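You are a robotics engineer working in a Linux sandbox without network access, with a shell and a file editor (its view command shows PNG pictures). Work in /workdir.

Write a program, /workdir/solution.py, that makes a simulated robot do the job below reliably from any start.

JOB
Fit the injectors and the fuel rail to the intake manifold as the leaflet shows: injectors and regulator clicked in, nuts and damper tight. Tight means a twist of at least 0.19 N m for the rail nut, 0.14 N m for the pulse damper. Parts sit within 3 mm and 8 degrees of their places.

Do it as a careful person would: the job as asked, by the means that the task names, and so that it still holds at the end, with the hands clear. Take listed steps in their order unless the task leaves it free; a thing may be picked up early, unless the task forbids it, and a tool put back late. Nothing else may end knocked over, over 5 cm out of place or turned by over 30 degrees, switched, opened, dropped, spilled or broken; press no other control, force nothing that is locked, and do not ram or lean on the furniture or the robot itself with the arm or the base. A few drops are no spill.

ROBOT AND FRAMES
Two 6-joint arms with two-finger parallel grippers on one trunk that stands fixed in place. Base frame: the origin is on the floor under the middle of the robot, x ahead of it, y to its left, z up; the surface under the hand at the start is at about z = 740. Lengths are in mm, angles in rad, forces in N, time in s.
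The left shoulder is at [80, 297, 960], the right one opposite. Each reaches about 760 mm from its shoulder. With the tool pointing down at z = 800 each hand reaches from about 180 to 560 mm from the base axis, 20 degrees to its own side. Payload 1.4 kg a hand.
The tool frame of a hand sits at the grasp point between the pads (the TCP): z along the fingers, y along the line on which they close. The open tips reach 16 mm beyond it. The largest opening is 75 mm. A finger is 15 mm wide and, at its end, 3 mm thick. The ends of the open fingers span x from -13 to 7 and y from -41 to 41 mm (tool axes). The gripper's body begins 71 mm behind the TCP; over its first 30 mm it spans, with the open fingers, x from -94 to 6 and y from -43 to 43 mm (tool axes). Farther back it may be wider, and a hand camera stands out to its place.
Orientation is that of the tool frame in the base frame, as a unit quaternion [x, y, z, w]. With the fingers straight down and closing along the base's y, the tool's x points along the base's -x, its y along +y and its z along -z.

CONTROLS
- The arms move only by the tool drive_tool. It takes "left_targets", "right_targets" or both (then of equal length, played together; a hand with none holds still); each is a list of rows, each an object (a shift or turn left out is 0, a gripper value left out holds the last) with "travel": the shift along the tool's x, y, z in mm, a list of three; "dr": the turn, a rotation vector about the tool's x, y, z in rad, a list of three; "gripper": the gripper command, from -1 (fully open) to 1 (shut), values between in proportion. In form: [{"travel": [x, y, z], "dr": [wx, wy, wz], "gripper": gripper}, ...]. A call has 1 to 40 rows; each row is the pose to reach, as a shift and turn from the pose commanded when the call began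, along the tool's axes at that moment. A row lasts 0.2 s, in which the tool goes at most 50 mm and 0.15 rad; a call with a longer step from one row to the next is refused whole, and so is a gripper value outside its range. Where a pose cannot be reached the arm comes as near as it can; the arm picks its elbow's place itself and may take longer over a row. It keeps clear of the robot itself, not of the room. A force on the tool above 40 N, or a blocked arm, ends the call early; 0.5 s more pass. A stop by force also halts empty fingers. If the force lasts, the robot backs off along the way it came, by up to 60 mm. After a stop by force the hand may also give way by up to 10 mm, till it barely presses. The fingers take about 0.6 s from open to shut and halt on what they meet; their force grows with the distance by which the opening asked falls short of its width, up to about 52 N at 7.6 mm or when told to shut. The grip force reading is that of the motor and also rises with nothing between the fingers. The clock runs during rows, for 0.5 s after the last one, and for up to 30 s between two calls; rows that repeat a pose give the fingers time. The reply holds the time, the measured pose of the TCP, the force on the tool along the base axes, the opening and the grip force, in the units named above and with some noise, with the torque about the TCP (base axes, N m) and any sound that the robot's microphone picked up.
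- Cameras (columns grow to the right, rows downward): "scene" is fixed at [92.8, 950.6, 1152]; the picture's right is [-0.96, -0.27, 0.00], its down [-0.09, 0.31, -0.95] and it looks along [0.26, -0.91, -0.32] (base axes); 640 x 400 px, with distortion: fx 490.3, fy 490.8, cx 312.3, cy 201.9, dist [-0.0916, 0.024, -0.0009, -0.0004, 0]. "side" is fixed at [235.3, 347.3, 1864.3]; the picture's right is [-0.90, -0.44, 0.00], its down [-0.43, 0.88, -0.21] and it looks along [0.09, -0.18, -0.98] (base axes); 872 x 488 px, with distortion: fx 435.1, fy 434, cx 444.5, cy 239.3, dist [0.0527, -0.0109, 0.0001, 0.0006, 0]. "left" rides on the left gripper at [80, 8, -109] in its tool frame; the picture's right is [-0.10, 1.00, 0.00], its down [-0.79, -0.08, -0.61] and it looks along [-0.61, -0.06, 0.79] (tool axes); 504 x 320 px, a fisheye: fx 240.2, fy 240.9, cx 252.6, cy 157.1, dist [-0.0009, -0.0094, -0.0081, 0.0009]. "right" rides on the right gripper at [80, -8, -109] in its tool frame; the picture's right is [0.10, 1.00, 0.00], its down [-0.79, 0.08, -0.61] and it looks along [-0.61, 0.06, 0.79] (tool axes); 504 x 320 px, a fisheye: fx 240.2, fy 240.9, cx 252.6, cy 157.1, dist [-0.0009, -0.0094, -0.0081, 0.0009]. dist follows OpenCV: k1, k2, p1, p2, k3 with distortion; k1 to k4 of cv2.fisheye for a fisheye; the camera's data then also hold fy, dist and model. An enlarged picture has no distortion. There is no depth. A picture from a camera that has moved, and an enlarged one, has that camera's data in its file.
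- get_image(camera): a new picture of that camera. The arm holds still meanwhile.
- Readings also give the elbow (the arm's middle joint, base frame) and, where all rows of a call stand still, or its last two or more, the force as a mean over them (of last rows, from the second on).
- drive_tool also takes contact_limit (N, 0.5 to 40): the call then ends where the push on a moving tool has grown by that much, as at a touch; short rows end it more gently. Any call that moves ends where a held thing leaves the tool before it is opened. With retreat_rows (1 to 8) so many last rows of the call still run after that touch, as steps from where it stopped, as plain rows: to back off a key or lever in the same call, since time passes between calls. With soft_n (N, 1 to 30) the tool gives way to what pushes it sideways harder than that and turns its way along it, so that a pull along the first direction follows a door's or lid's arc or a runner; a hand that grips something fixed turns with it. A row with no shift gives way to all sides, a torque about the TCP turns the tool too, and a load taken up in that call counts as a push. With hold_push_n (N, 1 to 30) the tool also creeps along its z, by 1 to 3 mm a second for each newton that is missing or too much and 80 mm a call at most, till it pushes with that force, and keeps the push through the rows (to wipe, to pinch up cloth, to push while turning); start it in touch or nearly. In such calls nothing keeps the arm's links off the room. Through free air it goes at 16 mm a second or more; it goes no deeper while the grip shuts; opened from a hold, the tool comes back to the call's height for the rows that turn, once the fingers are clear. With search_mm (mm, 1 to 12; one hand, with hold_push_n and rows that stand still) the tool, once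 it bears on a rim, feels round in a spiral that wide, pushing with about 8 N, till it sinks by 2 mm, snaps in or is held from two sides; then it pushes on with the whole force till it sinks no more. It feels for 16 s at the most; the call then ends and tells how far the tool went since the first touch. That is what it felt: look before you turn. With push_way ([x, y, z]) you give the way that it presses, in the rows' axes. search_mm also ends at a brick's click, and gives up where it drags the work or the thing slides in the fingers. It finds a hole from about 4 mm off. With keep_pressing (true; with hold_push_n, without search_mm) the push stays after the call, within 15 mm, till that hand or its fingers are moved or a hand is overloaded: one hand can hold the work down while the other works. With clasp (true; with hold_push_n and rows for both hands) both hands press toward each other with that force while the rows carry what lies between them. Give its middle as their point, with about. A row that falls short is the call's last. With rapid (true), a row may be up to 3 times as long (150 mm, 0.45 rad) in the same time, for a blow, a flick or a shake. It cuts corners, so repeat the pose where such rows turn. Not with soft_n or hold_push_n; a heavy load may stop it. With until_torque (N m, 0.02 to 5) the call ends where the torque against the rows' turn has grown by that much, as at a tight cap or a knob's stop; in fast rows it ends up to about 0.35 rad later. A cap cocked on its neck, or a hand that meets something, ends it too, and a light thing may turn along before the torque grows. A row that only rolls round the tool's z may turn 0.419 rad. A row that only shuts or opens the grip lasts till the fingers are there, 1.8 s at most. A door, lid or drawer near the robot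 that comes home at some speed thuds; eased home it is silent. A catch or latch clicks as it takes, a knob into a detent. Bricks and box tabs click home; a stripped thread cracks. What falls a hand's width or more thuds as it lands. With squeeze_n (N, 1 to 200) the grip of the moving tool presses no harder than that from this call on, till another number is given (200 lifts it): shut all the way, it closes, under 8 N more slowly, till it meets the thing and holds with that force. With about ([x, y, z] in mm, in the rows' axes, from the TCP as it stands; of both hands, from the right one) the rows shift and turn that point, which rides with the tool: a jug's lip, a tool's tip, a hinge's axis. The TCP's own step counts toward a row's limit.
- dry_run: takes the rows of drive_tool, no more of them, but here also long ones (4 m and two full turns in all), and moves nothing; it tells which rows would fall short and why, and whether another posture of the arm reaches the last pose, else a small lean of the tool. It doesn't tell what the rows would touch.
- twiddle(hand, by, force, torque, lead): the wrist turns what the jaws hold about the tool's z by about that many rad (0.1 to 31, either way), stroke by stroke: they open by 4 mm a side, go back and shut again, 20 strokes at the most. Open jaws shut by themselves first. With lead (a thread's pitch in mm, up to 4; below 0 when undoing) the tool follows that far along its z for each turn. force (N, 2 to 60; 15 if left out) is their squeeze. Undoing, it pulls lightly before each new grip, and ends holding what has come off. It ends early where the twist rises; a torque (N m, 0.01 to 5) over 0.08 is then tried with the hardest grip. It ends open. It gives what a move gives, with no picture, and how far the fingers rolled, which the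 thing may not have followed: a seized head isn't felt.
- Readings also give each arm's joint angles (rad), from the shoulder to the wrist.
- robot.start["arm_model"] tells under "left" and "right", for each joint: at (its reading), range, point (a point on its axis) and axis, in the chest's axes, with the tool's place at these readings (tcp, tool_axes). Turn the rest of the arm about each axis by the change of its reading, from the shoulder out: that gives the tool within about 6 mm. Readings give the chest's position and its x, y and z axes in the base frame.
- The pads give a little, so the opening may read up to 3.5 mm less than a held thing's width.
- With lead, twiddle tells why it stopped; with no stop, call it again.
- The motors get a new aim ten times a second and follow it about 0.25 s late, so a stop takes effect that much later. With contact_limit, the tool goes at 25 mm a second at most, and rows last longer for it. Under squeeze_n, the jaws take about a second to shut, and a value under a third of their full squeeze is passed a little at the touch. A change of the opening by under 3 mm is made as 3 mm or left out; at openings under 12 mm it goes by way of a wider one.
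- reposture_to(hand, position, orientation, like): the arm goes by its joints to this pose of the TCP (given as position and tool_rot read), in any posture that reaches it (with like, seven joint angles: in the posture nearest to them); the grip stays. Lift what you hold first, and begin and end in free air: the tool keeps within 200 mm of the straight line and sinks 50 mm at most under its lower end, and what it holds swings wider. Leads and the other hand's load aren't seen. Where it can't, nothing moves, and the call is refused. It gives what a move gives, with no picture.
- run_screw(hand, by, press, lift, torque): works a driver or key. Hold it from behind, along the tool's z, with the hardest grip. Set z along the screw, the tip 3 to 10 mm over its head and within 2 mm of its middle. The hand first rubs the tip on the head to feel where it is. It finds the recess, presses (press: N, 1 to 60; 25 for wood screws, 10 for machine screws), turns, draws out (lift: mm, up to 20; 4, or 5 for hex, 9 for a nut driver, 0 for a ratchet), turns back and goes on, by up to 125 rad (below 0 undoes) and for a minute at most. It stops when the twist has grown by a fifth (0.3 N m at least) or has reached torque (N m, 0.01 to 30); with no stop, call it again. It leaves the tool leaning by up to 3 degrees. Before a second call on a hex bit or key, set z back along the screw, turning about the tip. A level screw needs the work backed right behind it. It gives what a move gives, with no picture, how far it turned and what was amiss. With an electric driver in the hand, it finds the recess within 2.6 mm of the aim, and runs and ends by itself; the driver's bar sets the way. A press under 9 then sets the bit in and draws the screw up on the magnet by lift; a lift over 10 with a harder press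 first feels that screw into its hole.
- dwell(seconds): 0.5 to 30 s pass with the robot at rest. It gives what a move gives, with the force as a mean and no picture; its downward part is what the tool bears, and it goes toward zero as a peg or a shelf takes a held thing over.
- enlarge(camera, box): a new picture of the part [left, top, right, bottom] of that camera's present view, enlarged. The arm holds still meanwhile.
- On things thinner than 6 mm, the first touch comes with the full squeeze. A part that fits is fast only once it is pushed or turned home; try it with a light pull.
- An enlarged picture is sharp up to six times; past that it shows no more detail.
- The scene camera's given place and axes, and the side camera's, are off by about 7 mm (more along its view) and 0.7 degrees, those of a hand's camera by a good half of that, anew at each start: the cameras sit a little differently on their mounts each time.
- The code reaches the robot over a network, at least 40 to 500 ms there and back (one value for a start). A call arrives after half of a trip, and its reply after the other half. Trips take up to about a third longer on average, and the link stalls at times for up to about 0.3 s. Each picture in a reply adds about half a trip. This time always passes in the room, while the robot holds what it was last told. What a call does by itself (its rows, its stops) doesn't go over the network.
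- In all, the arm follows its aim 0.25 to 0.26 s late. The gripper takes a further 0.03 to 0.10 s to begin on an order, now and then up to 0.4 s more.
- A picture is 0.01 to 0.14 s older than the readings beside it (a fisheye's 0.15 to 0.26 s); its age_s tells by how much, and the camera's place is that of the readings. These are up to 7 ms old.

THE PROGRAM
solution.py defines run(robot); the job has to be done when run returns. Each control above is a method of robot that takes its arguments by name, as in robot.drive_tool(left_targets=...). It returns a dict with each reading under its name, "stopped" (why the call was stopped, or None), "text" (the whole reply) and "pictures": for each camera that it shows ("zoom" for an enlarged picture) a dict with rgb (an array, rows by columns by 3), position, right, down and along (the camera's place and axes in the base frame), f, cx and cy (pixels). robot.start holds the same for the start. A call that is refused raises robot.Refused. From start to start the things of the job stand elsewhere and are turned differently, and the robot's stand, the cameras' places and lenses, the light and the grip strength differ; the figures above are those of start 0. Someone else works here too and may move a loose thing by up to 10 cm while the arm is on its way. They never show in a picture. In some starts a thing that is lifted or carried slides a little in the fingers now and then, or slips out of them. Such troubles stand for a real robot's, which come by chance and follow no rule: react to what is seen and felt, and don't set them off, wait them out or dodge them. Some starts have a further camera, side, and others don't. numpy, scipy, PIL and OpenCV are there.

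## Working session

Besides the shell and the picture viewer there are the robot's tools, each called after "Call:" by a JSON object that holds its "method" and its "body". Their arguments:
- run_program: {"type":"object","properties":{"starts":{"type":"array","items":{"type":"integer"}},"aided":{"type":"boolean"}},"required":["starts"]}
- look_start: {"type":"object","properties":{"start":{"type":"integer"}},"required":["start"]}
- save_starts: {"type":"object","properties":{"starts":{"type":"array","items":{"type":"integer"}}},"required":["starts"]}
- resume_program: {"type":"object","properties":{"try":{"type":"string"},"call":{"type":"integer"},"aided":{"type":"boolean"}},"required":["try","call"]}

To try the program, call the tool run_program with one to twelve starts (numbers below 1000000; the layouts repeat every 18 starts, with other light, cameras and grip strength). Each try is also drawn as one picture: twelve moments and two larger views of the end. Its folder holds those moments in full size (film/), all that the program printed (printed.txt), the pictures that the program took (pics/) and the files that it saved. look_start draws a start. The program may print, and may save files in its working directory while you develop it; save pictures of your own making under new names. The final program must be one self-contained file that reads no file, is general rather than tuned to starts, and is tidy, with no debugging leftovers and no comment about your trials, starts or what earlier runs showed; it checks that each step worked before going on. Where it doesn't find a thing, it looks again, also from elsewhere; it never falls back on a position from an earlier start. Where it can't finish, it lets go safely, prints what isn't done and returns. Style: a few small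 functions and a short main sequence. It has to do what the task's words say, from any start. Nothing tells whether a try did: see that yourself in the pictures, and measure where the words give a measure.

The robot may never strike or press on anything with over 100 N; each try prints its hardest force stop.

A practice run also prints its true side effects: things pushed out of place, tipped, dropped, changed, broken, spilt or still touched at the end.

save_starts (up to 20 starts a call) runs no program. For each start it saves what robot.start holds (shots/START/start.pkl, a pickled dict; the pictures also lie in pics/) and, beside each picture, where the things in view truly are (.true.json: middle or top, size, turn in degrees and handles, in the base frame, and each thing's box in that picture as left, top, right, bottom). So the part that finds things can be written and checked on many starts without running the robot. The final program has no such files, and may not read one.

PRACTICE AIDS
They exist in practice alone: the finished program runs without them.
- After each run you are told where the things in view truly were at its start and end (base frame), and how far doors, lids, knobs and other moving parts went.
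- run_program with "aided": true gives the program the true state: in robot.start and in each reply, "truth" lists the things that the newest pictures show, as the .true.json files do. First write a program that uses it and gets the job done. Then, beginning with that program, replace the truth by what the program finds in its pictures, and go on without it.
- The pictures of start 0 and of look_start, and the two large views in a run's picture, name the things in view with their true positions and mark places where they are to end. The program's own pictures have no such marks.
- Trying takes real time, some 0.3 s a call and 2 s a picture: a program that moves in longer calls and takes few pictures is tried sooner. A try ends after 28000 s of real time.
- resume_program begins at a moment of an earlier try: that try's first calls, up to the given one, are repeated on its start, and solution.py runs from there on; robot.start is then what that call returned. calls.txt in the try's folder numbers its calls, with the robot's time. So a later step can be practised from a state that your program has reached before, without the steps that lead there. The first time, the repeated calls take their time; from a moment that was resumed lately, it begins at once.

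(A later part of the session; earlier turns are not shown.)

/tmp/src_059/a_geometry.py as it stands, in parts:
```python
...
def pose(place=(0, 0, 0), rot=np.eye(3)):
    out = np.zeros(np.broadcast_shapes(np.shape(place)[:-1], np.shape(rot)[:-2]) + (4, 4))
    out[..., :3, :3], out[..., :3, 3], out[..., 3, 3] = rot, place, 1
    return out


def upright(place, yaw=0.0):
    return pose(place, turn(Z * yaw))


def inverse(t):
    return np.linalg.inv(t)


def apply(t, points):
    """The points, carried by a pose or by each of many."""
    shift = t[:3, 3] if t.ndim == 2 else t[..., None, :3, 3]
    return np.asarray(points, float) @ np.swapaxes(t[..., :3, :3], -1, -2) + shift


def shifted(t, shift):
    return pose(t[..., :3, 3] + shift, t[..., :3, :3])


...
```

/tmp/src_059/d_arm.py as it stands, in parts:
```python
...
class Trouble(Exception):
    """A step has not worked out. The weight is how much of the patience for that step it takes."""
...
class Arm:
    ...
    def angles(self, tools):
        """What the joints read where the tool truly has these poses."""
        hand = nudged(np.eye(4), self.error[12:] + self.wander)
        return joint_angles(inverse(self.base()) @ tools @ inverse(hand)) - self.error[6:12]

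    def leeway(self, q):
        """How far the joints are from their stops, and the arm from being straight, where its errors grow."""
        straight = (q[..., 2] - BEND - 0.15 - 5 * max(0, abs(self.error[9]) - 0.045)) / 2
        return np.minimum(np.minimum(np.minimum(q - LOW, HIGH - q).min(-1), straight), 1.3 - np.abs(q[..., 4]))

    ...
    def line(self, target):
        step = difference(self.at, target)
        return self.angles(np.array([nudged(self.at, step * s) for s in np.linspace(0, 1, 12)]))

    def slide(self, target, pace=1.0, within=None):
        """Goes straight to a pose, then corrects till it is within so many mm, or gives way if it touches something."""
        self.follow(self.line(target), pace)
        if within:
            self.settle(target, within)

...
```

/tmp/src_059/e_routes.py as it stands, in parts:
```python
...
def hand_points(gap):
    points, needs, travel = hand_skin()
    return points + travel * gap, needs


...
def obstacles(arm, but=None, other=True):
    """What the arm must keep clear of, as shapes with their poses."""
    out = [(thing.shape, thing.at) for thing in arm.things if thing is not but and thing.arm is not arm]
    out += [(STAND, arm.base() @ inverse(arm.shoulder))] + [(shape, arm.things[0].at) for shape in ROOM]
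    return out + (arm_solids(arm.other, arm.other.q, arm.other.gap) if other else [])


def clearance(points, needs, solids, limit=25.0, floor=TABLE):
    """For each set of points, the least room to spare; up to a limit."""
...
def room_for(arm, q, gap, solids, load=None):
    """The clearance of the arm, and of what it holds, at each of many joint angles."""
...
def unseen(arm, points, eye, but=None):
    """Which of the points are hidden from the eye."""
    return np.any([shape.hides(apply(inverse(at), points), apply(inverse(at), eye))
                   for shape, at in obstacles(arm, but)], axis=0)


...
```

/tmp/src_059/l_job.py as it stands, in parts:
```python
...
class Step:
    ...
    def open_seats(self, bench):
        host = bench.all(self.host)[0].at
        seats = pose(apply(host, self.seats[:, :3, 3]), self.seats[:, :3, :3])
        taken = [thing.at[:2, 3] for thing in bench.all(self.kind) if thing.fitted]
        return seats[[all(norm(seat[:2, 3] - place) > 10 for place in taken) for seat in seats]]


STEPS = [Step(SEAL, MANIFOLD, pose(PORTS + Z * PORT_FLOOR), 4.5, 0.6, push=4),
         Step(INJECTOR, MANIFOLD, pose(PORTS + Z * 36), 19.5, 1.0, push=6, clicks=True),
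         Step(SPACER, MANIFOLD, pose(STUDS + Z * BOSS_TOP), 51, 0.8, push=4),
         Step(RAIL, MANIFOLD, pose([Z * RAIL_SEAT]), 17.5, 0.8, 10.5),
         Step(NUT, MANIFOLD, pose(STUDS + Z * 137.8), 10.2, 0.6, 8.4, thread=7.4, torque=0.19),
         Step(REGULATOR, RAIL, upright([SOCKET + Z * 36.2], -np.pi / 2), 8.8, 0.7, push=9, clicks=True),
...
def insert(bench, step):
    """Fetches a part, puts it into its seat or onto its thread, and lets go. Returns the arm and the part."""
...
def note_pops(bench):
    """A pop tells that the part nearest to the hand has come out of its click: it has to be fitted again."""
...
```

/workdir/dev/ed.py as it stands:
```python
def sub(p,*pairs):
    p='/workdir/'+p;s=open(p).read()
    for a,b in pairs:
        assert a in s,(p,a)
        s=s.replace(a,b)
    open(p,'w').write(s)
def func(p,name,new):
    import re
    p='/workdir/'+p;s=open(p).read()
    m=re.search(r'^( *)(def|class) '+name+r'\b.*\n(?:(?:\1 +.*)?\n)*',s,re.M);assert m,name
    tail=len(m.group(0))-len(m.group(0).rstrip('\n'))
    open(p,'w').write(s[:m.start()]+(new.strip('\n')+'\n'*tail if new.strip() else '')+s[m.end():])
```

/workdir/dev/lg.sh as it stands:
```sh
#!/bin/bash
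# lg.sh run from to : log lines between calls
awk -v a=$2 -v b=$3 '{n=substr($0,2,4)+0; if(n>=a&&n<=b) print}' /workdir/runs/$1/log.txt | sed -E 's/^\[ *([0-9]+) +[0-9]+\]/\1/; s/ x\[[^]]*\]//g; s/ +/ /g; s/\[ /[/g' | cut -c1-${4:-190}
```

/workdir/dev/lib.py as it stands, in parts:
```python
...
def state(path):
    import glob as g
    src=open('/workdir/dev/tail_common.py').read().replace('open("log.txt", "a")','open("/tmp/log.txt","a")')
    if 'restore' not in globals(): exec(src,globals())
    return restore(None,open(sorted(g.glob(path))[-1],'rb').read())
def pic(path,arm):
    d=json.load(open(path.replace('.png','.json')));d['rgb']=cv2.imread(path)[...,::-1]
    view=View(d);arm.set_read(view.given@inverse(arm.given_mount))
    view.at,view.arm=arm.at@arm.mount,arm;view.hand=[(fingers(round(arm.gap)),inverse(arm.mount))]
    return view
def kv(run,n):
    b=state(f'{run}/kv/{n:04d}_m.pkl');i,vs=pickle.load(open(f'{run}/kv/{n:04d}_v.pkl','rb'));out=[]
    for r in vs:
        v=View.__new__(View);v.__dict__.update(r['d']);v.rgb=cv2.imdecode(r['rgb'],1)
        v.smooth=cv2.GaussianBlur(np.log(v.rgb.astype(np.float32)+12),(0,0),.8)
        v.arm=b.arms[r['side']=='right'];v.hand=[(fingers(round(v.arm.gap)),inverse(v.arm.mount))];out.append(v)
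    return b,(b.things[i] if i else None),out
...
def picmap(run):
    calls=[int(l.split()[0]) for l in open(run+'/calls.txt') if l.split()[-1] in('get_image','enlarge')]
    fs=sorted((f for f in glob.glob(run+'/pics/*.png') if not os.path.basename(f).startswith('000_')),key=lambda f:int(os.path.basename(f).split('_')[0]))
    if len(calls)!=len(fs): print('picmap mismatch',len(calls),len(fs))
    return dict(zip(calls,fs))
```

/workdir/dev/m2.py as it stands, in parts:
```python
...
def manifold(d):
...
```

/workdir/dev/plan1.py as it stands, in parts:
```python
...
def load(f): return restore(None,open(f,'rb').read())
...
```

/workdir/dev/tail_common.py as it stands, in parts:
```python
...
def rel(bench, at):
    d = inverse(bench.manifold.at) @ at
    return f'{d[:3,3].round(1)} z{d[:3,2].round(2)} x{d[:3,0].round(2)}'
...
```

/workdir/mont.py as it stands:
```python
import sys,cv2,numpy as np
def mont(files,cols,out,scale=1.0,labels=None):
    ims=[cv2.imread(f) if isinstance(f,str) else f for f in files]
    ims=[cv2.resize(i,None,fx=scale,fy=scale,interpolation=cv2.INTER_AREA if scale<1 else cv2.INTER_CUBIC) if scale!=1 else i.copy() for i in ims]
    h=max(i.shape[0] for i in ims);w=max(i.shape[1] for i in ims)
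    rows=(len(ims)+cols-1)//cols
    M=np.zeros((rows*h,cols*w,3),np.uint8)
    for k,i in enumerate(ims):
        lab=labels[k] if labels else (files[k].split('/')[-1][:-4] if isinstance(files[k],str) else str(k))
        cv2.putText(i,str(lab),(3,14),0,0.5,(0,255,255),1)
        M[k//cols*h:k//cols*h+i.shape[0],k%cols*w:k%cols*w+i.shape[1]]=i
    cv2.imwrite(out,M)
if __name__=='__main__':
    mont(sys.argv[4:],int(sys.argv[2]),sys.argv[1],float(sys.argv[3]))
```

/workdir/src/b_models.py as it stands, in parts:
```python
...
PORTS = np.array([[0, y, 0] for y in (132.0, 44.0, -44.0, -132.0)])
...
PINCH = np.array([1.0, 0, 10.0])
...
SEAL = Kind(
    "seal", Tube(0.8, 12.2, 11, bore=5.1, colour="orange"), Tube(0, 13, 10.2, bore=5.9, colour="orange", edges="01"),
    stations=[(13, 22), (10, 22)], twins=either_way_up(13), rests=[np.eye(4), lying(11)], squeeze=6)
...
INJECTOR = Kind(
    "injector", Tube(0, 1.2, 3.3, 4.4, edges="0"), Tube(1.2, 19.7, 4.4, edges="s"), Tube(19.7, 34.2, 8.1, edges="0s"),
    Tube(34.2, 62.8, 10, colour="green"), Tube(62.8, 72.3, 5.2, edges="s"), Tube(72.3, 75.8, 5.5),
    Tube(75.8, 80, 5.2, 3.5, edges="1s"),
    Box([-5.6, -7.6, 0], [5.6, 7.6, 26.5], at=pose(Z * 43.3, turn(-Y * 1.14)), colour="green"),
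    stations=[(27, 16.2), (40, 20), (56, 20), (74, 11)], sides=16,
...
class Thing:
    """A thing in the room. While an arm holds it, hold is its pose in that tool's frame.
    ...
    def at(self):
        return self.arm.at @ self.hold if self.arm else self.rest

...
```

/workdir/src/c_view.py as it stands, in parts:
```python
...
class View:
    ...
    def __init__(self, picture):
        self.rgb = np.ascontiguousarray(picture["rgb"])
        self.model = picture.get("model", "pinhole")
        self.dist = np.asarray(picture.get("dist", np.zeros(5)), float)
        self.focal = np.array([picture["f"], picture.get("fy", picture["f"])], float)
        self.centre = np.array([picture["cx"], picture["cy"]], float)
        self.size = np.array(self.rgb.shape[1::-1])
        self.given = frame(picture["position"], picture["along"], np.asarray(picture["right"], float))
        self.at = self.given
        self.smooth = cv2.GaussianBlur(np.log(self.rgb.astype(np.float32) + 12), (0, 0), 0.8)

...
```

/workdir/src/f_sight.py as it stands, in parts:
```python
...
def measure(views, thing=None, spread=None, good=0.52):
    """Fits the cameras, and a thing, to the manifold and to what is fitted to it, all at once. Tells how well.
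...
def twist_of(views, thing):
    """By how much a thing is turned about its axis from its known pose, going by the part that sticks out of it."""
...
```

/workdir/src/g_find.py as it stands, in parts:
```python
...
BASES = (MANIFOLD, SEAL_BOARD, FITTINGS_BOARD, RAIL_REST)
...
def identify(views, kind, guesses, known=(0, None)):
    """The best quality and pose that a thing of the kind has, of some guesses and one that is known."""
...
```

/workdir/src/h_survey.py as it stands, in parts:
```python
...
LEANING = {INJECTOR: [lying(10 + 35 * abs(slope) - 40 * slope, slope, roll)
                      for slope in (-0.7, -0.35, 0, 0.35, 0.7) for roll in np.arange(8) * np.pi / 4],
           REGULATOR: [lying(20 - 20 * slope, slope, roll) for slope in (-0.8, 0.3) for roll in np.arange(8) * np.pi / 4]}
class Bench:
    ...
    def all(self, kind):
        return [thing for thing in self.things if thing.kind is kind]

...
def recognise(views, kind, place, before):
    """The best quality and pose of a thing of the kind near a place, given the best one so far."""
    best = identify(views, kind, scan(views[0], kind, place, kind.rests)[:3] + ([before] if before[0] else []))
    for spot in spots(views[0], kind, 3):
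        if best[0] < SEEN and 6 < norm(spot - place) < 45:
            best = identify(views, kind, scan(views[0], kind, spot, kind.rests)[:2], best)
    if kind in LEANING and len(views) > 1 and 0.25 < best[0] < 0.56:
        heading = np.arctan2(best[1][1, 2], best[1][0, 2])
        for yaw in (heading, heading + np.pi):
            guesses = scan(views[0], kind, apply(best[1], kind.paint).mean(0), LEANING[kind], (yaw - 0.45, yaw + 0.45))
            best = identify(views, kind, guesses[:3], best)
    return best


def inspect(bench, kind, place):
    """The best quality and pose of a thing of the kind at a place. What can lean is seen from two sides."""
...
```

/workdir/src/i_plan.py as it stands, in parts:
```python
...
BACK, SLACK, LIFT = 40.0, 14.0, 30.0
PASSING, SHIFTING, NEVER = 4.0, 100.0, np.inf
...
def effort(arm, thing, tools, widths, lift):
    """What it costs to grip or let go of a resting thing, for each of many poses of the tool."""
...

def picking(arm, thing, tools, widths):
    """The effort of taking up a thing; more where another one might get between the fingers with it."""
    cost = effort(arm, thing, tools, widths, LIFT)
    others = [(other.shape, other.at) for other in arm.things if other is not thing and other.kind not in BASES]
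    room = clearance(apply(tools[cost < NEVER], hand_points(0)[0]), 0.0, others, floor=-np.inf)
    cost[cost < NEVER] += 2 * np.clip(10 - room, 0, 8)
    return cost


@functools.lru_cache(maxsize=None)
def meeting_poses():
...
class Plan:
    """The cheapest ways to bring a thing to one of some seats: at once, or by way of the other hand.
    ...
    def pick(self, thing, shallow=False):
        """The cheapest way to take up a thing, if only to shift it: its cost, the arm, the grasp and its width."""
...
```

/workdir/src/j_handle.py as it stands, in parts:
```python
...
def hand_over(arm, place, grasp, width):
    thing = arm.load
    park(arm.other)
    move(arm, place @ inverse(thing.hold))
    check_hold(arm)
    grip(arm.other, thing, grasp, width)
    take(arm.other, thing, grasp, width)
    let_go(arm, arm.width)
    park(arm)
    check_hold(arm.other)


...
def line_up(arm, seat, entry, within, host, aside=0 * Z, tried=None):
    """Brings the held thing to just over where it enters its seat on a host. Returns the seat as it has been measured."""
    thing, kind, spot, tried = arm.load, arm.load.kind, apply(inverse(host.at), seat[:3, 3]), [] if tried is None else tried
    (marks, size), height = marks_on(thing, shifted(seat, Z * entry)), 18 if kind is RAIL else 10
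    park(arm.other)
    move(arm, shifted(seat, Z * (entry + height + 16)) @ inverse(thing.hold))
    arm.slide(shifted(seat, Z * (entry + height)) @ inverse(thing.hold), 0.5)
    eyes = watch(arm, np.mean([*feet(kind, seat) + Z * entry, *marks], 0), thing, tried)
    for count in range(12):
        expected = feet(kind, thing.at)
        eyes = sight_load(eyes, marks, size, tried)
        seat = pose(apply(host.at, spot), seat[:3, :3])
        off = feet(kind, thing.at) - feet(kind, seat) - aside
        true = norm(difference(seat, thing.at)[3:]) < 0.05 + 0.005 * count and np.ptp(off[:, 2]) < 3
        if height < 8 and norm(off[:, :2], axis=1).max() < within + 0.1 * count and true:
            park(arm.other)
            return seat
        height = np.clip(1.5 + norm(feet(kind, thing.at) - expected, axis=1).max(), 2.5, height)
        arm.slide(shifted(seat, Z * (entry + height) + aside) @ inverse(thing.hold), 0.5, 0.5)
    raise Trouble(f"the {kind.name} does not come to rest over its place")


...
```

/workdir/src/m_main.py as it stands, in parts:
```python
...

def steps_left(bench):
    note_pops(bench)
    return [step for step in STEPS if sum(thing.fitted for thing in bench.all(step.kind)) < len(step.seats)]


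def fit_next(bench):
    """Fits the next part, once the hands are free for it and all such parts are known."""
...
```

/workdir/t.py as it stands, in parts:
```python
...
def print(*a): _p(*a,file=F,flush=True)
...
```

View /workdir/runs/061_start74/film.png

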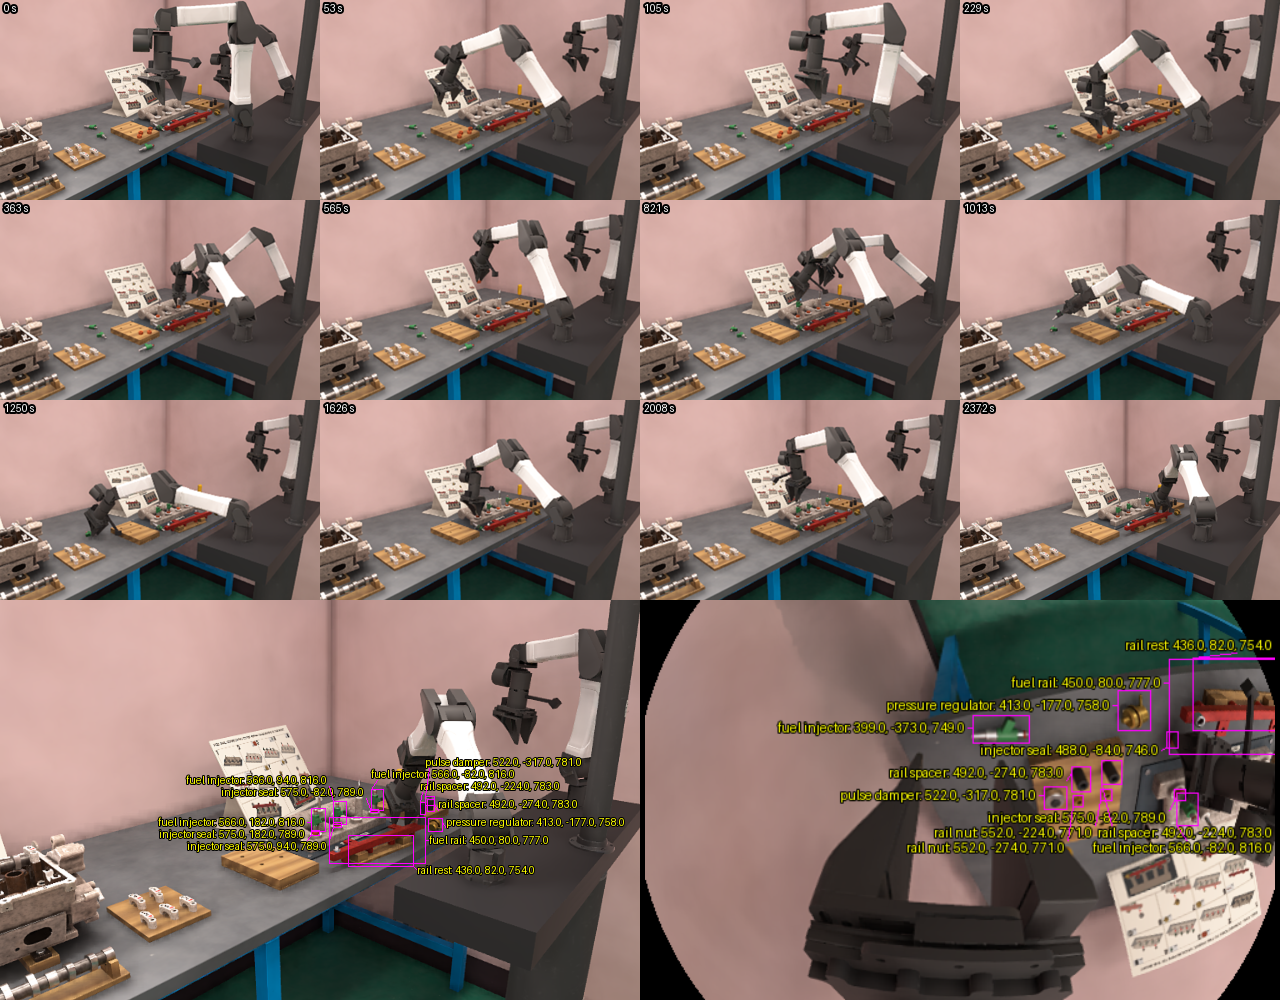

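```bash
cd /workdir; cat > /tmp/a.py <<'E'
exec(open('dev/lib.py').read())
b,th,vs=kv('runs/061_start74',1275)
arm=th.arm
measure(vs,th)
print(arm.side,arm.q,arm.leeway(arm.q))
seat=pose(apply(b.manifold.at,PORTS[2]+Z*36))
t=shifted(seat,Z*(19.5+5))@inverse(th.hold)
p=arm.line(t)
print(p, arm.leeway(p), room_for(arm,p,arm.gap,obstacles(arm),arm.load))
b2=state('runs/061_start74/st/1279_trouble.pkl');a=b2.arms[1]
print(a.q,a.force,rel(b2,a.load.at))
print(arm.error)
E
OMP_NUM_THREADS=1 python3 /tmp/a.py; cat dev/trace.py | head -80
```

```text
right [0.56 0.93 0.9  0.67 0.1  0.21] 0.2567700881692429
[[ 0.56  0.93  0.9   0.67  0.1   0.21]
 [ 0.55  0.93  0.9   0.67  0.06  0.15]
 [ 0.55  0.93  0.9   0.67  0.02  0.08]
 [ 0.54  0.94  0.88  0.67 -0.03  0.02]
 [ 0.53  0.95  0.86  0.69 -0.07 -0.04]
 [ 0.52  0.96  0.84  0.71 -0.11 -0.11]
 [ 0.52  0.98  0.81  0.73 -0.15 -0.17]
 [ 0.51  1.    0.76  0.77 -0.19 -0.24]
 [ 0.5   1.03  0.71  0.81 -0.23 -0.3 ]
 [ 0.5   1.06  0.64  0.86 -0.26 -0.37]
 [ 0.49  1.11  0.55  0.93 -0.3  -0.44]
 [ 0.48  1.19  0.4   1.03 -0.33 -0.51]] [0.26 0.26 0.25 0.25 0.24 0.22 0.21 0.19 0.16 0.13 0.08 0.  ] [10.35  9.88  9.43  8.98  8.56  8.15  7.77  7.42  7.11  6.66  6.04  5.41]
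[ 0.48  1.2   0.42  1.02 -0.33 -0.5 ] [-5.5 -3.2 -0.5] [ -5.4 -47.6  46.4] z[0.03 0.01 1.  ] x[ 1.   -0.   -0.03]
[13.13  2.88 -2.25 -0.   -0.01  0.    0.    0.01  0.    0.04  0.01 -0.04 -3.96  0.33 -0.29 -0.01  0.   -0.  ]
B=[None];VW=[None]
def st(arm,tag=''):
    b=B[0];t=arm.load
    log('   ',tag,arm.side[0],'F',arm.force,'gap',arm.gap,('load '+rel(b,t.at)) if t else apply(inverse(b.manifold.at),apply(arm.at,PINCH)).round(1))
def tru(name):
    log('    truth',name,[(t['centre'],t['yaw'],t['tilt']) for t in (B[0].arms[0].robot.truth or []) if t['name']==name])
def _ref(r,views,thing,*a,**k): VW[0]=(r[0],views)
traced('refine',_ref)
PRE=[None]
def _look(r,arm,thing,doubt):
    log('  look',arm.side,thing.kind.name,f'{VW[0][0]:.2f}','moved',(thing.middle-PRE[0]).round(1),rel(B[0],thing.at));snap(VW[0][1][-1],'look',[thing])
traced('look',_look,lambda arm,thing,d:PRE.__setitem__(0,thing.middle))
def _hold(r,arm):
    d=difference(PRE[0],arm.load.hold)*DEG;log('  hold',arm.side,f'{r or 0:.2f}',d.round(1),'gap',arm.gap);[snap(v,f'hold{i}') for i,v in enumerate(VW[0][1])]
traced('check_hold',_hold,lambda arm:PRE.__setitem__(0,arm.load.hold))
def _m0(views,thing=None,*a,**k): PRE[0]=({v.arm:v.arm.at for v in views},thing and thing.hold,time.time());dump(views,thing)
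def _m1(r,views,thing=None,*a,**k):
    log('  measure',f'{r:.2f} {time.time()-PRE[0][2]:.1f}s',*[f'{a.side[0]}{(a.at[:3,3]-t[:3,3]).round(1)}' for a,t in PRE[0][0].items()],*([f'hold{(difference(PRE[0][1],thing.hold)*DEG).round(1)}'] if thing and thing.arm else []),rel(B[0],thing.at) if thing else '')
    [snap(v,f'm{i}') for i,v in enumerate(views) if v.model!='fisheye' or r<.5]
def dump(views,thing):
    os.makedirs('kv',exist_ok=True);save(B[0],'m','kv')
    pickle.dump((thing and B[0].things.index(thing),[dict(side=v.arm.side,rgb=cv2.imencode('.jpg',v.rgb,[cv2.IMWRITE_JPEG_QUALITY,97,cv2.IMWRITE_JPEG_SAMPLING_FACTOR,cv2.IMWRITE_JPEG_SAMPLING_FACTOR_444])[1],d={k:x for k,x in v.__dict__.items() if k not in('rgb','smooth','arm','hand')}) for v in views]),open(f'kv/{Counted.n:04d}_v.pkl','wb'))
traced('measure',_m1,_m0)
def _gr(arm,thing,g,w):
    g=inverse(thing.kind.spine)@g;log('grip',arm.side,thing.kind.name,f'h{apply(g,PINCH)[2]:.0f} t{np.arccos(-g[2,2]):.2f}',rel(B[0],thing.at))
traced('grip',lambda r,arm,*a:st(arm,'gripped'),_gr)
def still(arm,n=3,**o):
    r=arm.robot.drive_tool(**{arm.side+'_targets':[{}]*n},**o);arm.note(r);return r
def way(arm): return (-arm.at[2,:3]).tolist()
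_run=run
def run(robot):
    if 'BLOBS' in globals(): globals()['BLOB']=base64.b64decode(BLOBS[min(BLOBS,key=lambda t:abs(t-robot.start['time_s']))])
    robot=Counted(robot);bench=B[0]=restore(robot,BLOB) if 'BLOB' in globals() else Bench(robot)
    try: body(bench)
    except Exception: log(traceback.format_exc());print(traceback.format_exc()[-300:])
    save(bench,'end')
def see(arm,t,size=70):
    measure([v for a in (arm,arm.other) for v in pictures(a,apply(t.at,STUDS+Z*20) if t.kind is RAIL else [t.middle],size)],t)
TN={SEAL:'injector seal',INJECTOR:'fuel injector',SPACER:'rail spacer',RAIL:'fuel rail',NUT:'rail nut',REGULATOR:'pressure regulator',DAMPER:'pulse damper'}
def near(t):
    c=[x for x in (B[0].arms[0].robot.truth or []) if x['name']==TN[t.kind]]
    if not c: return ''
    x=min(c,key=lambda x:norm(x['centre']-t.middle));return f"true {x['centre']} {x['yaw']} {x['tilt']}"
_follow=Arm.follow
def follow_(arm,*a,**k):
    try: _follow(arm,*a,**k)
    finally:
        if norm(arm.force)>13: st(arm,'FORCE')
Arm.follow=follow_
_push=Arm.push
def push_(arm,f,*a,**k):
    r=_push(arm,f,*a,**k)
    if f!=1: st(arm,f'push{f} {k or ""}')
    return r
Arm.push=push_
_press=Arm.press
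def press_(arm,p,f):
    r=_press(arm,p,f);st(arm,f'press{f}');return r
Arm.press=press_
traced('swing',lambda r,arm,t,g,by,*a,**k:by>0 and log('    swing',f'{by:.2f}',bool(r),apply(inverse(B[0].manifold.at),apply(arm.at,PINCH)).round(1),'Mz',arm.moment[2],'gap',arm.gap,f'z {t.at[2,3]-740:.1f}',near(t)))
traced('tighten',lambda r,arm,t,tq,room:log('    tighten',r,f'{tq:.2f} {room:.2f}',arm.moment[2],arm.gap,near(t)))
traced('best_strokes',lambda r,arm,*a:log('  strokes',arm.side,f'{r[0]:.2f}',len(r)>1 and (f't{np.arccos(-r[1][2,2]):.2f}',np.round(r[2:],2))))
traced('is_seated',lambda r,e,t:log('  seated',r,near(t)))
traced('fit_part',lambda r,b,s:(save(b,s.kind.name),log('FITTED',s.kind.name,f'{b.arms[0].robot.t:.0f}s',usage())))
def _insp(r,bench,kind,place):
    log('inspect',kind.name,place.round(),f'{r[0]:.2f}',r[1] is not None and rel(bench,r[1]))
    if r[1] is not None: snap(LAST[0],f'insp_{kind.name}_{r[0]:.2f}',[Thing(kind,r[1])])
LAST=[None]
traced('close_view',lambda r,*a:r and LAST.__setitem__(0,r))
traced('inspect',_insp)
traced('find_large',lambda r,v,k:log('large',k.name,f'{r[0]:.2f}',r[1] is not None and rel(B[0],r[1])))
traced('find_leaflet',lambda r,v,k:log('large leaflet',f'{r[0]:.2f}',r[1] is not None and rel(B[0],r[1])))
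def _sv(r,b):
    log('SURVEY',{k.name:len(b.all(k)) for k in [*PARTS,*LARGE] if len(b.all(k))!=PARTS.get(k,1)},b.manifold.at[:3,3],usage());save(b,'survey')
traced('survey',_sv)
def _rc(b,t): log('TROUBLE',t,''.join(f' <{f.name}' for f in traceback.extract_tb(t.__traceback__)[::-1] if f.name!='g'));save(b,'trouble')
traced('recover',lambda r,*a:log('recovered',r),_rc)
traced('look_for',lambda *a:0,lambda b,k,n=None:log('LOOK_FOR',k.name,n))
traced('put_away',lambda *a:0,lambda b,a:log('PUT_AWAY',a.side))
traced('set_down',lambda *a:0,lambda a,p:log('SET_DOWN',a.side,rel(B[0],p)))
```

```bash
cd /workdir; ls runs/061_start74/ov | awk -F_ '$1>1175' | tr '\n' ' '; python3 mont.py /tmp/m.png 4 0.6 runs/061_start74/ov/{1188,1196,1205,1216,1220,1227,1368,1384,1419,1424,1431}_*; dev/lg.sh 063_start81 1304 1350 200
```

```text
1188_insp_injector_0.48.jpg 1196_insp_injector_0.45.jpg 1205_insp_injector_0.47.jpg 1216_insp_injector_0.50.jpg 1220_look.jpg 1227_look.jpg 1236_hold0.jpg 1239_hold0.jpg 1243_look.jpg 1250_look.jpg 1260_hold0.jpg 1269_m0.jpg 1269_m1.jpg 1269_m2.jpg 1269_m3.jpg 1275_m1.jpg 1275_m3.jpg 1289_hold0.jpg 1293_look.jpg 1297_look.jpg 1308_hold0.jpg 1311_hold0.jpg 1315_look.jpg 1320_look.jpg 1329_hold0.jpg 1338_m1.jpg 1338_m3.jpg 1360_insp_seal_0.06.jpg 1363_insp_seal_0.62.jpg 1368_look.jpg 1380_insp_seal_0.58.jpg 1384_look.jpg 1391_look.jpg 1400_hold0.jpg 1419_insp_seal_0.70.jpg 1424_look.jpg 1431_look.jpg 1304 TROUBLE the rail is not where it was 
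1310 recovered None
1310 LOOK_FOR rail [356.37 -13.3 763.95]
1318 large rail 0.74 [-75.4 -8.5 18.2] z[-0.15 -0.06 0.99]
1318 grip right rail h-18 t1.20 [-75.4 -8.5 19.4] z[-0.15 -0.06 0.99]
1323 look right rail 0.71 moved [1.4 -2. -0.9] [-73.8 -10.5 18.6] z[-0.15 -0.06 0.99]
1328 look right rail 0.72 moved [-0.9 0.6 -0.1] [-74.7 -10. 18.5] z[-0.16 -0.06 0.99]
1333 gripped r F [-1.2 -0.6 -0.2] gap 19.7 [-67.7 2.8 45.3]
1334 !! drive_tool None {} ['heard: pop']
1337 hold right 0.69 [-0.1 0.7 -0. 0. -0. 0. ] gap 19.7
1342 hold right 0.65 [-0.2 -1. -1.3 0.2 -0.1 0. ] gap 19.7
1342 grip left rail h18 t0.90 [-150.4 100.5 202.9] z[0.02 -0.84 0.55]
1347 look left rail 0.63 moved [-0.2 -4.6 0.3] [-150.9 95.4 203. ] z[0.03 -0.83 0.56]
```

View /tmp/m.png

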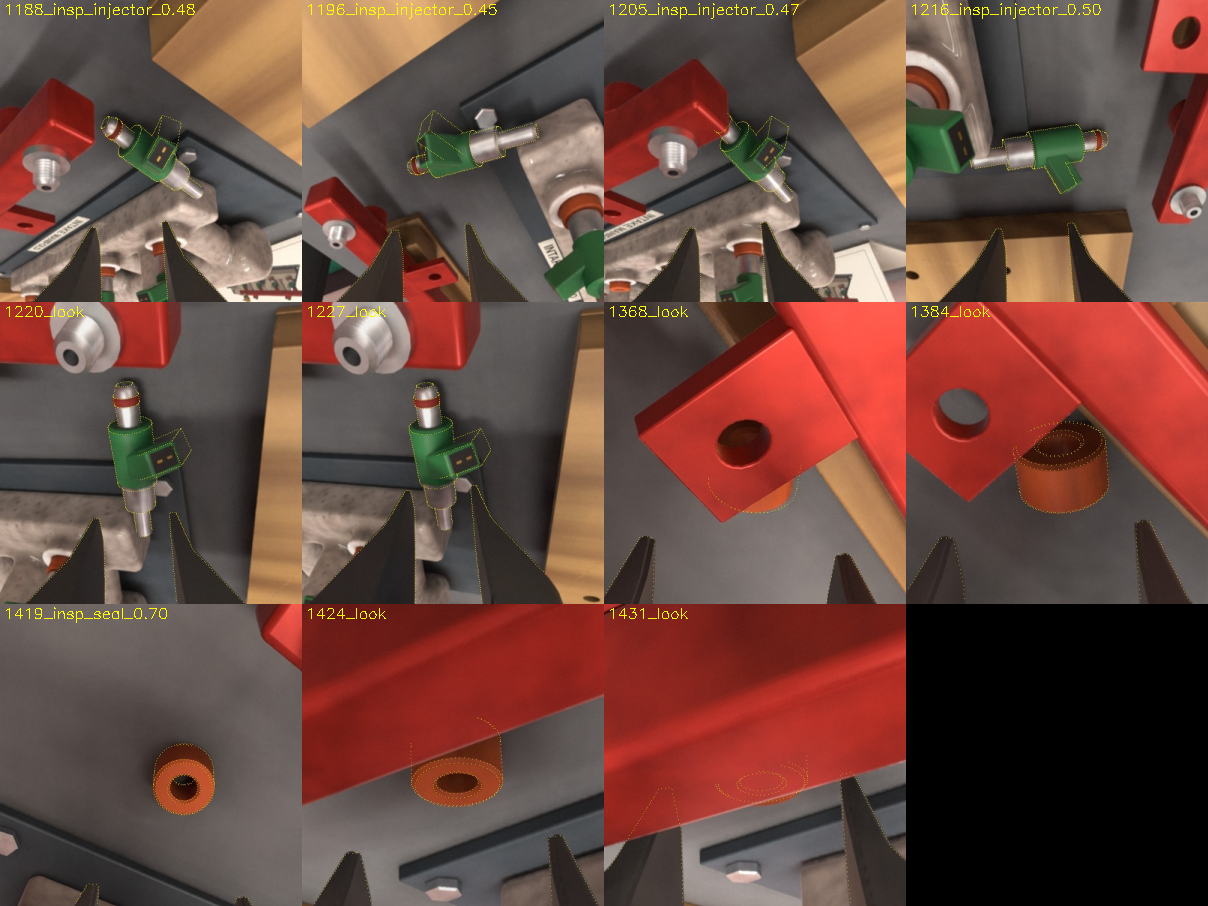

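```bash
cd /workdir; cat > /tmp/e.py <<'E'
import sys;sys.path.insert(0,'dev')
from ed import *
sub('src/h_survey.py',('''            best = identify(views, kind, guesses[:3], best)
    return best
''','''            best = identify(views, kind, guesses[:3], best)
    if kind in LEANING and 0.25 < best[0] < 0.6:
        best = identify(views, kind, [(0, best[1] @ upright(0 * Z, twist_of(views, Thing(kind, best[1]))))], best)
    return best
'''))
func('src/i_plan.py','picking','''def picking(arm, thing, tools, widths):
    """The effort of taking up a thing; more where another one might get between the fingers with it, or hides it."""
    cost = effort(arm, thing, tools, widths, LIFT)
    others = [(other.shape, other.at) for other in arm.things if other is not thing and other.kind not in BASES]
    sight = np.vstack([np.linspace(PINCH + Z * back, arm.mount[:3, 3], 25) for back in (14, BACK)])
    for points, wanted in ((hand_points(0)[0], 10), (sight, 6)):
        room = clearance(apply(tools[cost < NEVER], points), 0.0, others, floor=-np.inf)
        cost[cost < NEVER] += 2 * np.clip(wanted - room, 0, 8)
    return cost
''')
sub('src/j_handle.py',('''        arm.slide(shifted(seat, Z * (entry + height) + aside) @ inverse(thing.hold), 0.5, 0.5)
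''','''        target = shifted(seat, Z * (entry + height) + aside) @ inverse(thing.hold)
        if arm.leeway(arm.angles(target)) < 0.025:
            raise Trouble(f"the {kind.name} cannot reach its place as it is held")
        arm.slide(target, 0.5, 0.5)
'''))
sub('src/l_job.py',('''    thing = arm.load
    note_pops(bench)
''','''    thing = arm.load
    if steps_left(bench)[0] is not step:
        raise Trouble("a part has come loose again")
'''))
sub('src/m_main.py',('''def steps_left(bench):
    note_pops(bench)
    return [step for step in STEPS if sum(thing.fitted for thing in bench.all(step.kind)) < len(step.seats)]


''',''),('< 10:','< 20:'))
open('src/l_job.py','a').write('''

def steps_left(bench):
    note_pops(bench)
    return [step for step in STEPS if sum(thing.fitted for thing in bench.all(step.kind)) < len(step.seats)]
''')
E
python3 /tmp/e.py; cat > /tmp/a.py <<'E'
exec(open('dev/lib.py').read())
import time
run='runs/061_start74';pm=picmap(run)
b=state(run+'/st/1169_trouble.pkl')
b.things[:]=[t for t in b.things if t.kind is not INJECTOR or t.fitted]
print([ (c,os.path.basename(f)) for c,f in pm.items() if 1174<c<1217])
for calls in ([c for c in pm if 1179<c<=1188],[c for c in pm if 1188<c<=1196],[c for c in pm if 1205<c<=1216]):
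    views=[];best=(0,None);place=np.array([528,237,752.])
    for c in calls:
        d=json.load(open(pm[c].replace('.png','.json')))
        if d.get('model')=='fisheye': continue
        arm=b.arms[0] if d['position'][1]>0 else b.arms[1]
        arm.gap=75
        views.insert(0,pic(pm[c],b.arms[0]));best=recognise(views,INJECTOR,place,best);place=apply(best[1],INJECTOR.paint).mean(0)
        print(c,f'{best[0]:.2f}',rel(b,best[1]))
b=state(run+'/st/1431_end.pkl')
s=[t for t in b.all(SEAL) if not t.fitted]
t=time.time();plan=Plan(b,s[0],STEPS[0].open_seats(b),24.5);r=plan.pick(s[0]);print(r[0],r[1].side,time.time()-t)
for back in (14,40):
    eye=(s[0].at@r[2]@pose(-Z*back)@r[1].mount)[:3,3];print(unseen(r[1],apply(s[0].at,SEAL.skin),eye,s[0]).mean())
E
OMP_NUM_THREADS=1 python3 /tmp/a.py
```

```text
picmap mismatch 397 255
[]
4.816897511245383 left 0.5525541305541992
0.0
0.0
```

```bash
cd /workdir; sed -i 's/    return dict(zip(calls,fs))/    return dict(zip(calls[len(calls)-len(fs):],fs))/' dev/lib.py; OMP_NUM_THREADS=1 python3 /tmp/a.py
```

```text
picmap mismatch 397 255
[(1177, '1243_left.png'), (1178, '1244_zoom.png'), (1181, '1247_zoom.png'), (1185, '1251_zoom.png'), (1188, '1254_zoom.png'), (1189, '1255_zoom.png'), (1192, '1258_zoom.png'), (1196, '1262_zoom.png'), (1197, '1263_zoom.png'), (1201, '1267_zoom.png'), (1205, '1271_zoom.png'), (1208, '1275_left.png'), (1209, '1276_zoom.png'), (1212, '1279_zoom.png'), (1216, '1283_zoom.png')]
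1181 0.57 [ -8.1 176.3  24.8] z[-0.95  0.04 -0.3 ] x[-0.09 -0.98  0.18]
1185 0.58 [ -8.7 176.2  23.8] z[-0.97  0.03 -0.23] x[ 0.13 -0.77 -0.62]
1188 0.58 [ -8.7 176.   23.5] z[-0.97  0.03 -0.23] x[ 0.12 -0.77 -0.62]
1189 0.38 [ -6.7 160.    8.9] z[-0.98  0.2  -0.08] x[-0.2  -0.98 -0.04]
1192 0.56 [ -8.  174.6  22.4] z[-0.97  0.03 -0.23] x[ 0.12 -0.78 -0.61]
1196 0.56 [ -8.8 175.2  23.4] z[-0.97  0.03 -0.23] x[ 0.12 -0.77 -0.62]
1209 0.67 [ -7.3 173.8  17.4] z[-0.98  0.03 -0.21] x[ 0.1  -0.78 -0.61]
1212 0.63 [ -8.4 173.9  21.2] z[-0.97  0.04 -0.22] x[ 0.11 -0.78 -0.61]
1216 0.60 [ -7.9 176.7  22.7] z[-0.97  0.03 -0.23] x[ 0.12 -0.78 -0.61]
4.816897511245383 left 0.5268368721008301
0.0
0.0
```

```bash
cd /workdir; grep -E 'SURVEY|TROUBLE|FITTED|LOOK_FOR|PUT_AWAY|SET_DOWN|PRESS_FLAT|SHOVE|!!|GAVE|LEFT' runs/060_start76/log.txt | cut -c1-170 | tail -42; echo;  grep -E 'TROUBLE|LOOK_FOR|PUT_AWAY|PRESS_FLAT|SHOVE|GAVE|LEFT' runs/060_start{79,82,83,85,86}/log.txt | cut -c1-190
```

```text
[1002  1082] FITTED spacer 1329s cpu 153s mem 358M
[1023  1093]    !! drive_tool stopped in row 5 (right hand): the held thing left the tool; the commanded pose is now the measured one {} ['stopped in row 5 (right hand): 
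[1023  1093] TROUBLE the right arm was stopped on its way  <follow <follow_ <move <line_up <enter <insert <fit_part <fit_next <persist
[1029  1096] LOOK_FOR rail [385.55 -35.9  943.84]
[1168  1284] TROUBLE the rail does not sit in its place  <fit_part <fit_next <persist
[1322  1446] TROUBLE the rail does not come to rest over its place  <line_up <enter <insert <fit_part <fit_next <persist
[1473  1645] TROUBLE the rail does not come to rest over its place  <line_up <enter <insert <fit_part <fit_next <persist
[1638  1892] TROUBLE the rail is not where it was  <is_seated <fit_part <fit_next <persist
[1646  1897] LOOK_FOR rail [482.44 -51.99 866.2 ]
[1775  2070] FITTED rail 2297s cpu 538s mem 358M
[1921  2204]    !! drive_tool stopped in row 15 (right hand): the torque grew by the amount asked; the commanded pose is now the measured one {} ['stopped in row 15 (righ
[1944  2219] FITTED nut 2597s cpu 552s mem 358M
[2091  2361]    !! drive_tool stopped in row 16 (left hand): the torque grew by the amount asked; the commanded pose is now the measured one {} ['stopped in row 16 (left 
[2113  2380] FITTED nut 2891s cpu 573s mem 358M
[2138  2398] TROUBLE there is no room to grip the regulator so  <grip <hand_over <fetch <insert <fit_part <fit_next <persist
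[2213  2481]    !! drive_tool None {} ['heard: pop']
[2243  2523] TROUBLE the regulator is not where it was  <sight_load <line_up <enter <insert <fit_part <fit_next <persist
[2251  2529] PUT_AWAY left
[2257  2537] LOOK_FOR regulator [305.86 118.79 761.06]
[2339  2670] TROUBLE the regulator is not where it was  <sight_load <line_up <enter <insert <fit_part <fit_next <persist
[2346  2675] PUT_AWAY right
[2353  2686] LOOK_FOR regulator [ 313.91 -200.69  761.72]
[2437  2786] TROUBLE the regulator is not where it was  <sight_load <line_up <enter <insert <fit_part <fit_next <persist
[2445  2792] PUT_AWAY right
[2452  2805] LOOK_FOR regulator [ 311.36 -233.27  751.99]
[2529  2904] TROUBLE the regulator is not where it was  <sight_load <line_up <enter <insert <fit_part <fit_next <persist
[2537  2911] PUT_AWAY left
[2543  2921] LOOK_FOR regulator [304.95 376.39 761.2 ]
[2597  3013] TROUBLE the regulator is not where it was  <sight_load <line_up <enter <insert <fit_part <fit_next <persist
[2605  3020] PUT_AWAY left
[2611  3033] LOOK_FOR regulator [314.16 362.23 757.13]
[2689  3140] TROUBLE the regulator is not where it was  <sight_load <line_up <enter <insert <fit_part <fit_next <persist
[2696  3147] PUT_AWAY right
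[2703  3158] LOOK_FOR regulator [ 315.01 -201.79  762.61]
[2780  3256] TROUBLE the regulator is not where it was  <sight_load <line_up <enter <insert <fit_part <fit_next <persist
[2788  3263] PUT_AWAY right
[2795  3277] LOOK_FOR regulator [ 313.12 -234.12  752.4 ]
[2832  3361] TROUBLE the regulator is not in the grip  <grip <pick_up <take_easiest <fetch <insert <fit_part <fit_next <persist
[2838  3364] LOOK_FOR regulator [ 297.68 -239.77  750.19]
[2918  3460] GAVE UP the regulator is not where it was
[2919  3462] PUT_AWAY right
[2928  3475] LEFT ['regulator', 'damper']

runs/060_start79/log.txt:[ 354   428] TROUBLE the seal does not come to rest over its place  <line_up <enter <insert <fit_part <fit_next <persist
runs/060_start79/log.txt:[1713  1684] TROUBLE there is no room to grip the regulator so  <grip <hand_over <fetch <insert <fit_part <fit_next <persist
runs/060_start79/log.txt:[1785  1754] TROUBLE the regulator is not where it was  <sight_load <line_up <enter <insert <fit_part <fit_next <persist
runs/060_start79/log.txt:[1793  1760] PUT_AWAY left
runs/060_start79/log.txt:[1799  1771] LOOK_FOR regulator [313.16 226.46 762.29]
runs/060_start79/log.txt:[2057  2033] LEFT []
runs/060_start82/log.txt:[ 166   347] LOOK_FOR regulator None
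runs/060_start82/log.txt:[1853  1882] SHOVE [ 695.26 -217.23  757.41] 24.120775428311582 [  -0. -156.    0.] None
runs/060_start82/log.txt:[1864  1892] TROUBLE the regulator has been shifted  <shove <shove <take_easiest <fetch <insert <fit_part <fit_next <persist
runs/060_start82/log.txt:[1869  1894] LOOK_FOR regulator [ 696.51 -326.6   755.97]
runs/060_start82/log.txt:[1899  1928] TROUBLE the regulator cannot be brought to its place as it lies  <fetch <insert <fit_part <fit_next <persist
runs/060_start82/log.txt:[1903  1931] PUT_AWAY right
runs/060_start82/log.txt:[1909  1945] LOOK_FOR regulator [359.14 112.   759.52]
runs/060_start82/log.txt:[2262  2275] LEFT []
runs/060_start83/log.txt:[ 238   359] TROUBLE the right arm finds no free way  <move <park <line_up <enter <insert <fit_part <fit_next <persist
runs/060_start83/log.txt:[ 281   411] PRESS_FLAT left
runs/060_start83/log.txt:[1585  1762] SHOVE [ 634.9  -205.77  757.48] 8.162528126795022 [  0. 120.   0.] None
runs/060_start83/log.txt:[1595  1772] TROUBLE the regulator has been shifted  <shove <shove <take_easiest <fetch <insert <fit_part <fit_next <persist
runs/060_start83/log.txt:[1600  1775] LOOK_FOR regulator [ 634.9  -121.77  757.48]
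runs/060_start83/log.txt:[1610  1841] SHOVE [ 619.36 -163.96  756.54] 7.533843673280231 [ 22.96 -55.43   0.  ] None
runs/060_start83/log.txt:[1618  1849] TROUBLE the regulator has been shifted  <shove <shove <take_easiest <fetch <insert <fit_part <fit_next <persist
runs/060_start83/log.txt:[1623  1851] LOOK_FOR regulator [ 635.6  -202.59  755.14]
runs/060_start83/log.txt:[1658  1890] TROUBLE there is no room to grip the regulator so  <grip <hand_over <fetch <insert <fit_part <fit_next <persist
runs/060_start83/log.txt:[1936  2163] TROUBLE the damper does not sit in its place  <fit_part <fit_next <persist
runs/060_start83/log.txt:[1968  2184] LEFT []
runs/060_start85/log.txt:[ 675   820] TROUBLE the seal does not come to rest over its place  <line_up <enter <insert <fit_part <fit_next <persist
runs/060_start85/log.txt:[ 683   833] TROUBLE the seal cannot be brought to its place as it lies  <fetch <insert <fit_part <fit_next <persist
runs/060_start85/log.txt:[ 685   835] PUT_AWAY left
runs/060_start85/log.txt:[ 691   846] LOOK_FOR seal [358.75 162.81 749.6 ]
runs/060_start85/log.txt:[ 767   928] PRESS_FLAT left
runs/060_start85/log.txt:[ 919  1062] TROUBLE the left arm was stopped on its way  <follow <follow_ <slide <lift <pick_up <take_easiest <fetch <insert <fit_part <fit_next <persist
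runs/060_start85/log.txt:[ 924  1064] LOOK_FOR injector [464.33  20.69 781.45]
runs/060_start85/log.txt:[1089  1189] TROUBLE the injector cannot be brought to its place as it lies  <fetch <insert <fit_part <fit_next <persist
runs/060_start85/log.txt:[1093  1192] PUT_AWAY left
runs/060_start85/log.txt:[1099  1202] LOOK_FOR injector [355.52 377.98 758.83]
runs/060_start85/log.txt:[2342  2317] SHOVE [ 570.9  -274.04  757.67] 7.286399422526366 [-156.    0.    0.] None
runs/060_start85/log.txt:[2354  2331] TROUBLE the regulator has been shifted  <shove <shove <take_easiest <fetch <insert <fit_part <fit_next <persist
runs/060_start85/log.txt:[2359  2333] LOOK_FOR regulator [ 461.7  -274.04  757.67]
runs/060_start85/log.txt:[2680  2648] LEFT []
runs/060_start86/log.txt:[1685  1692] LEFT []
```

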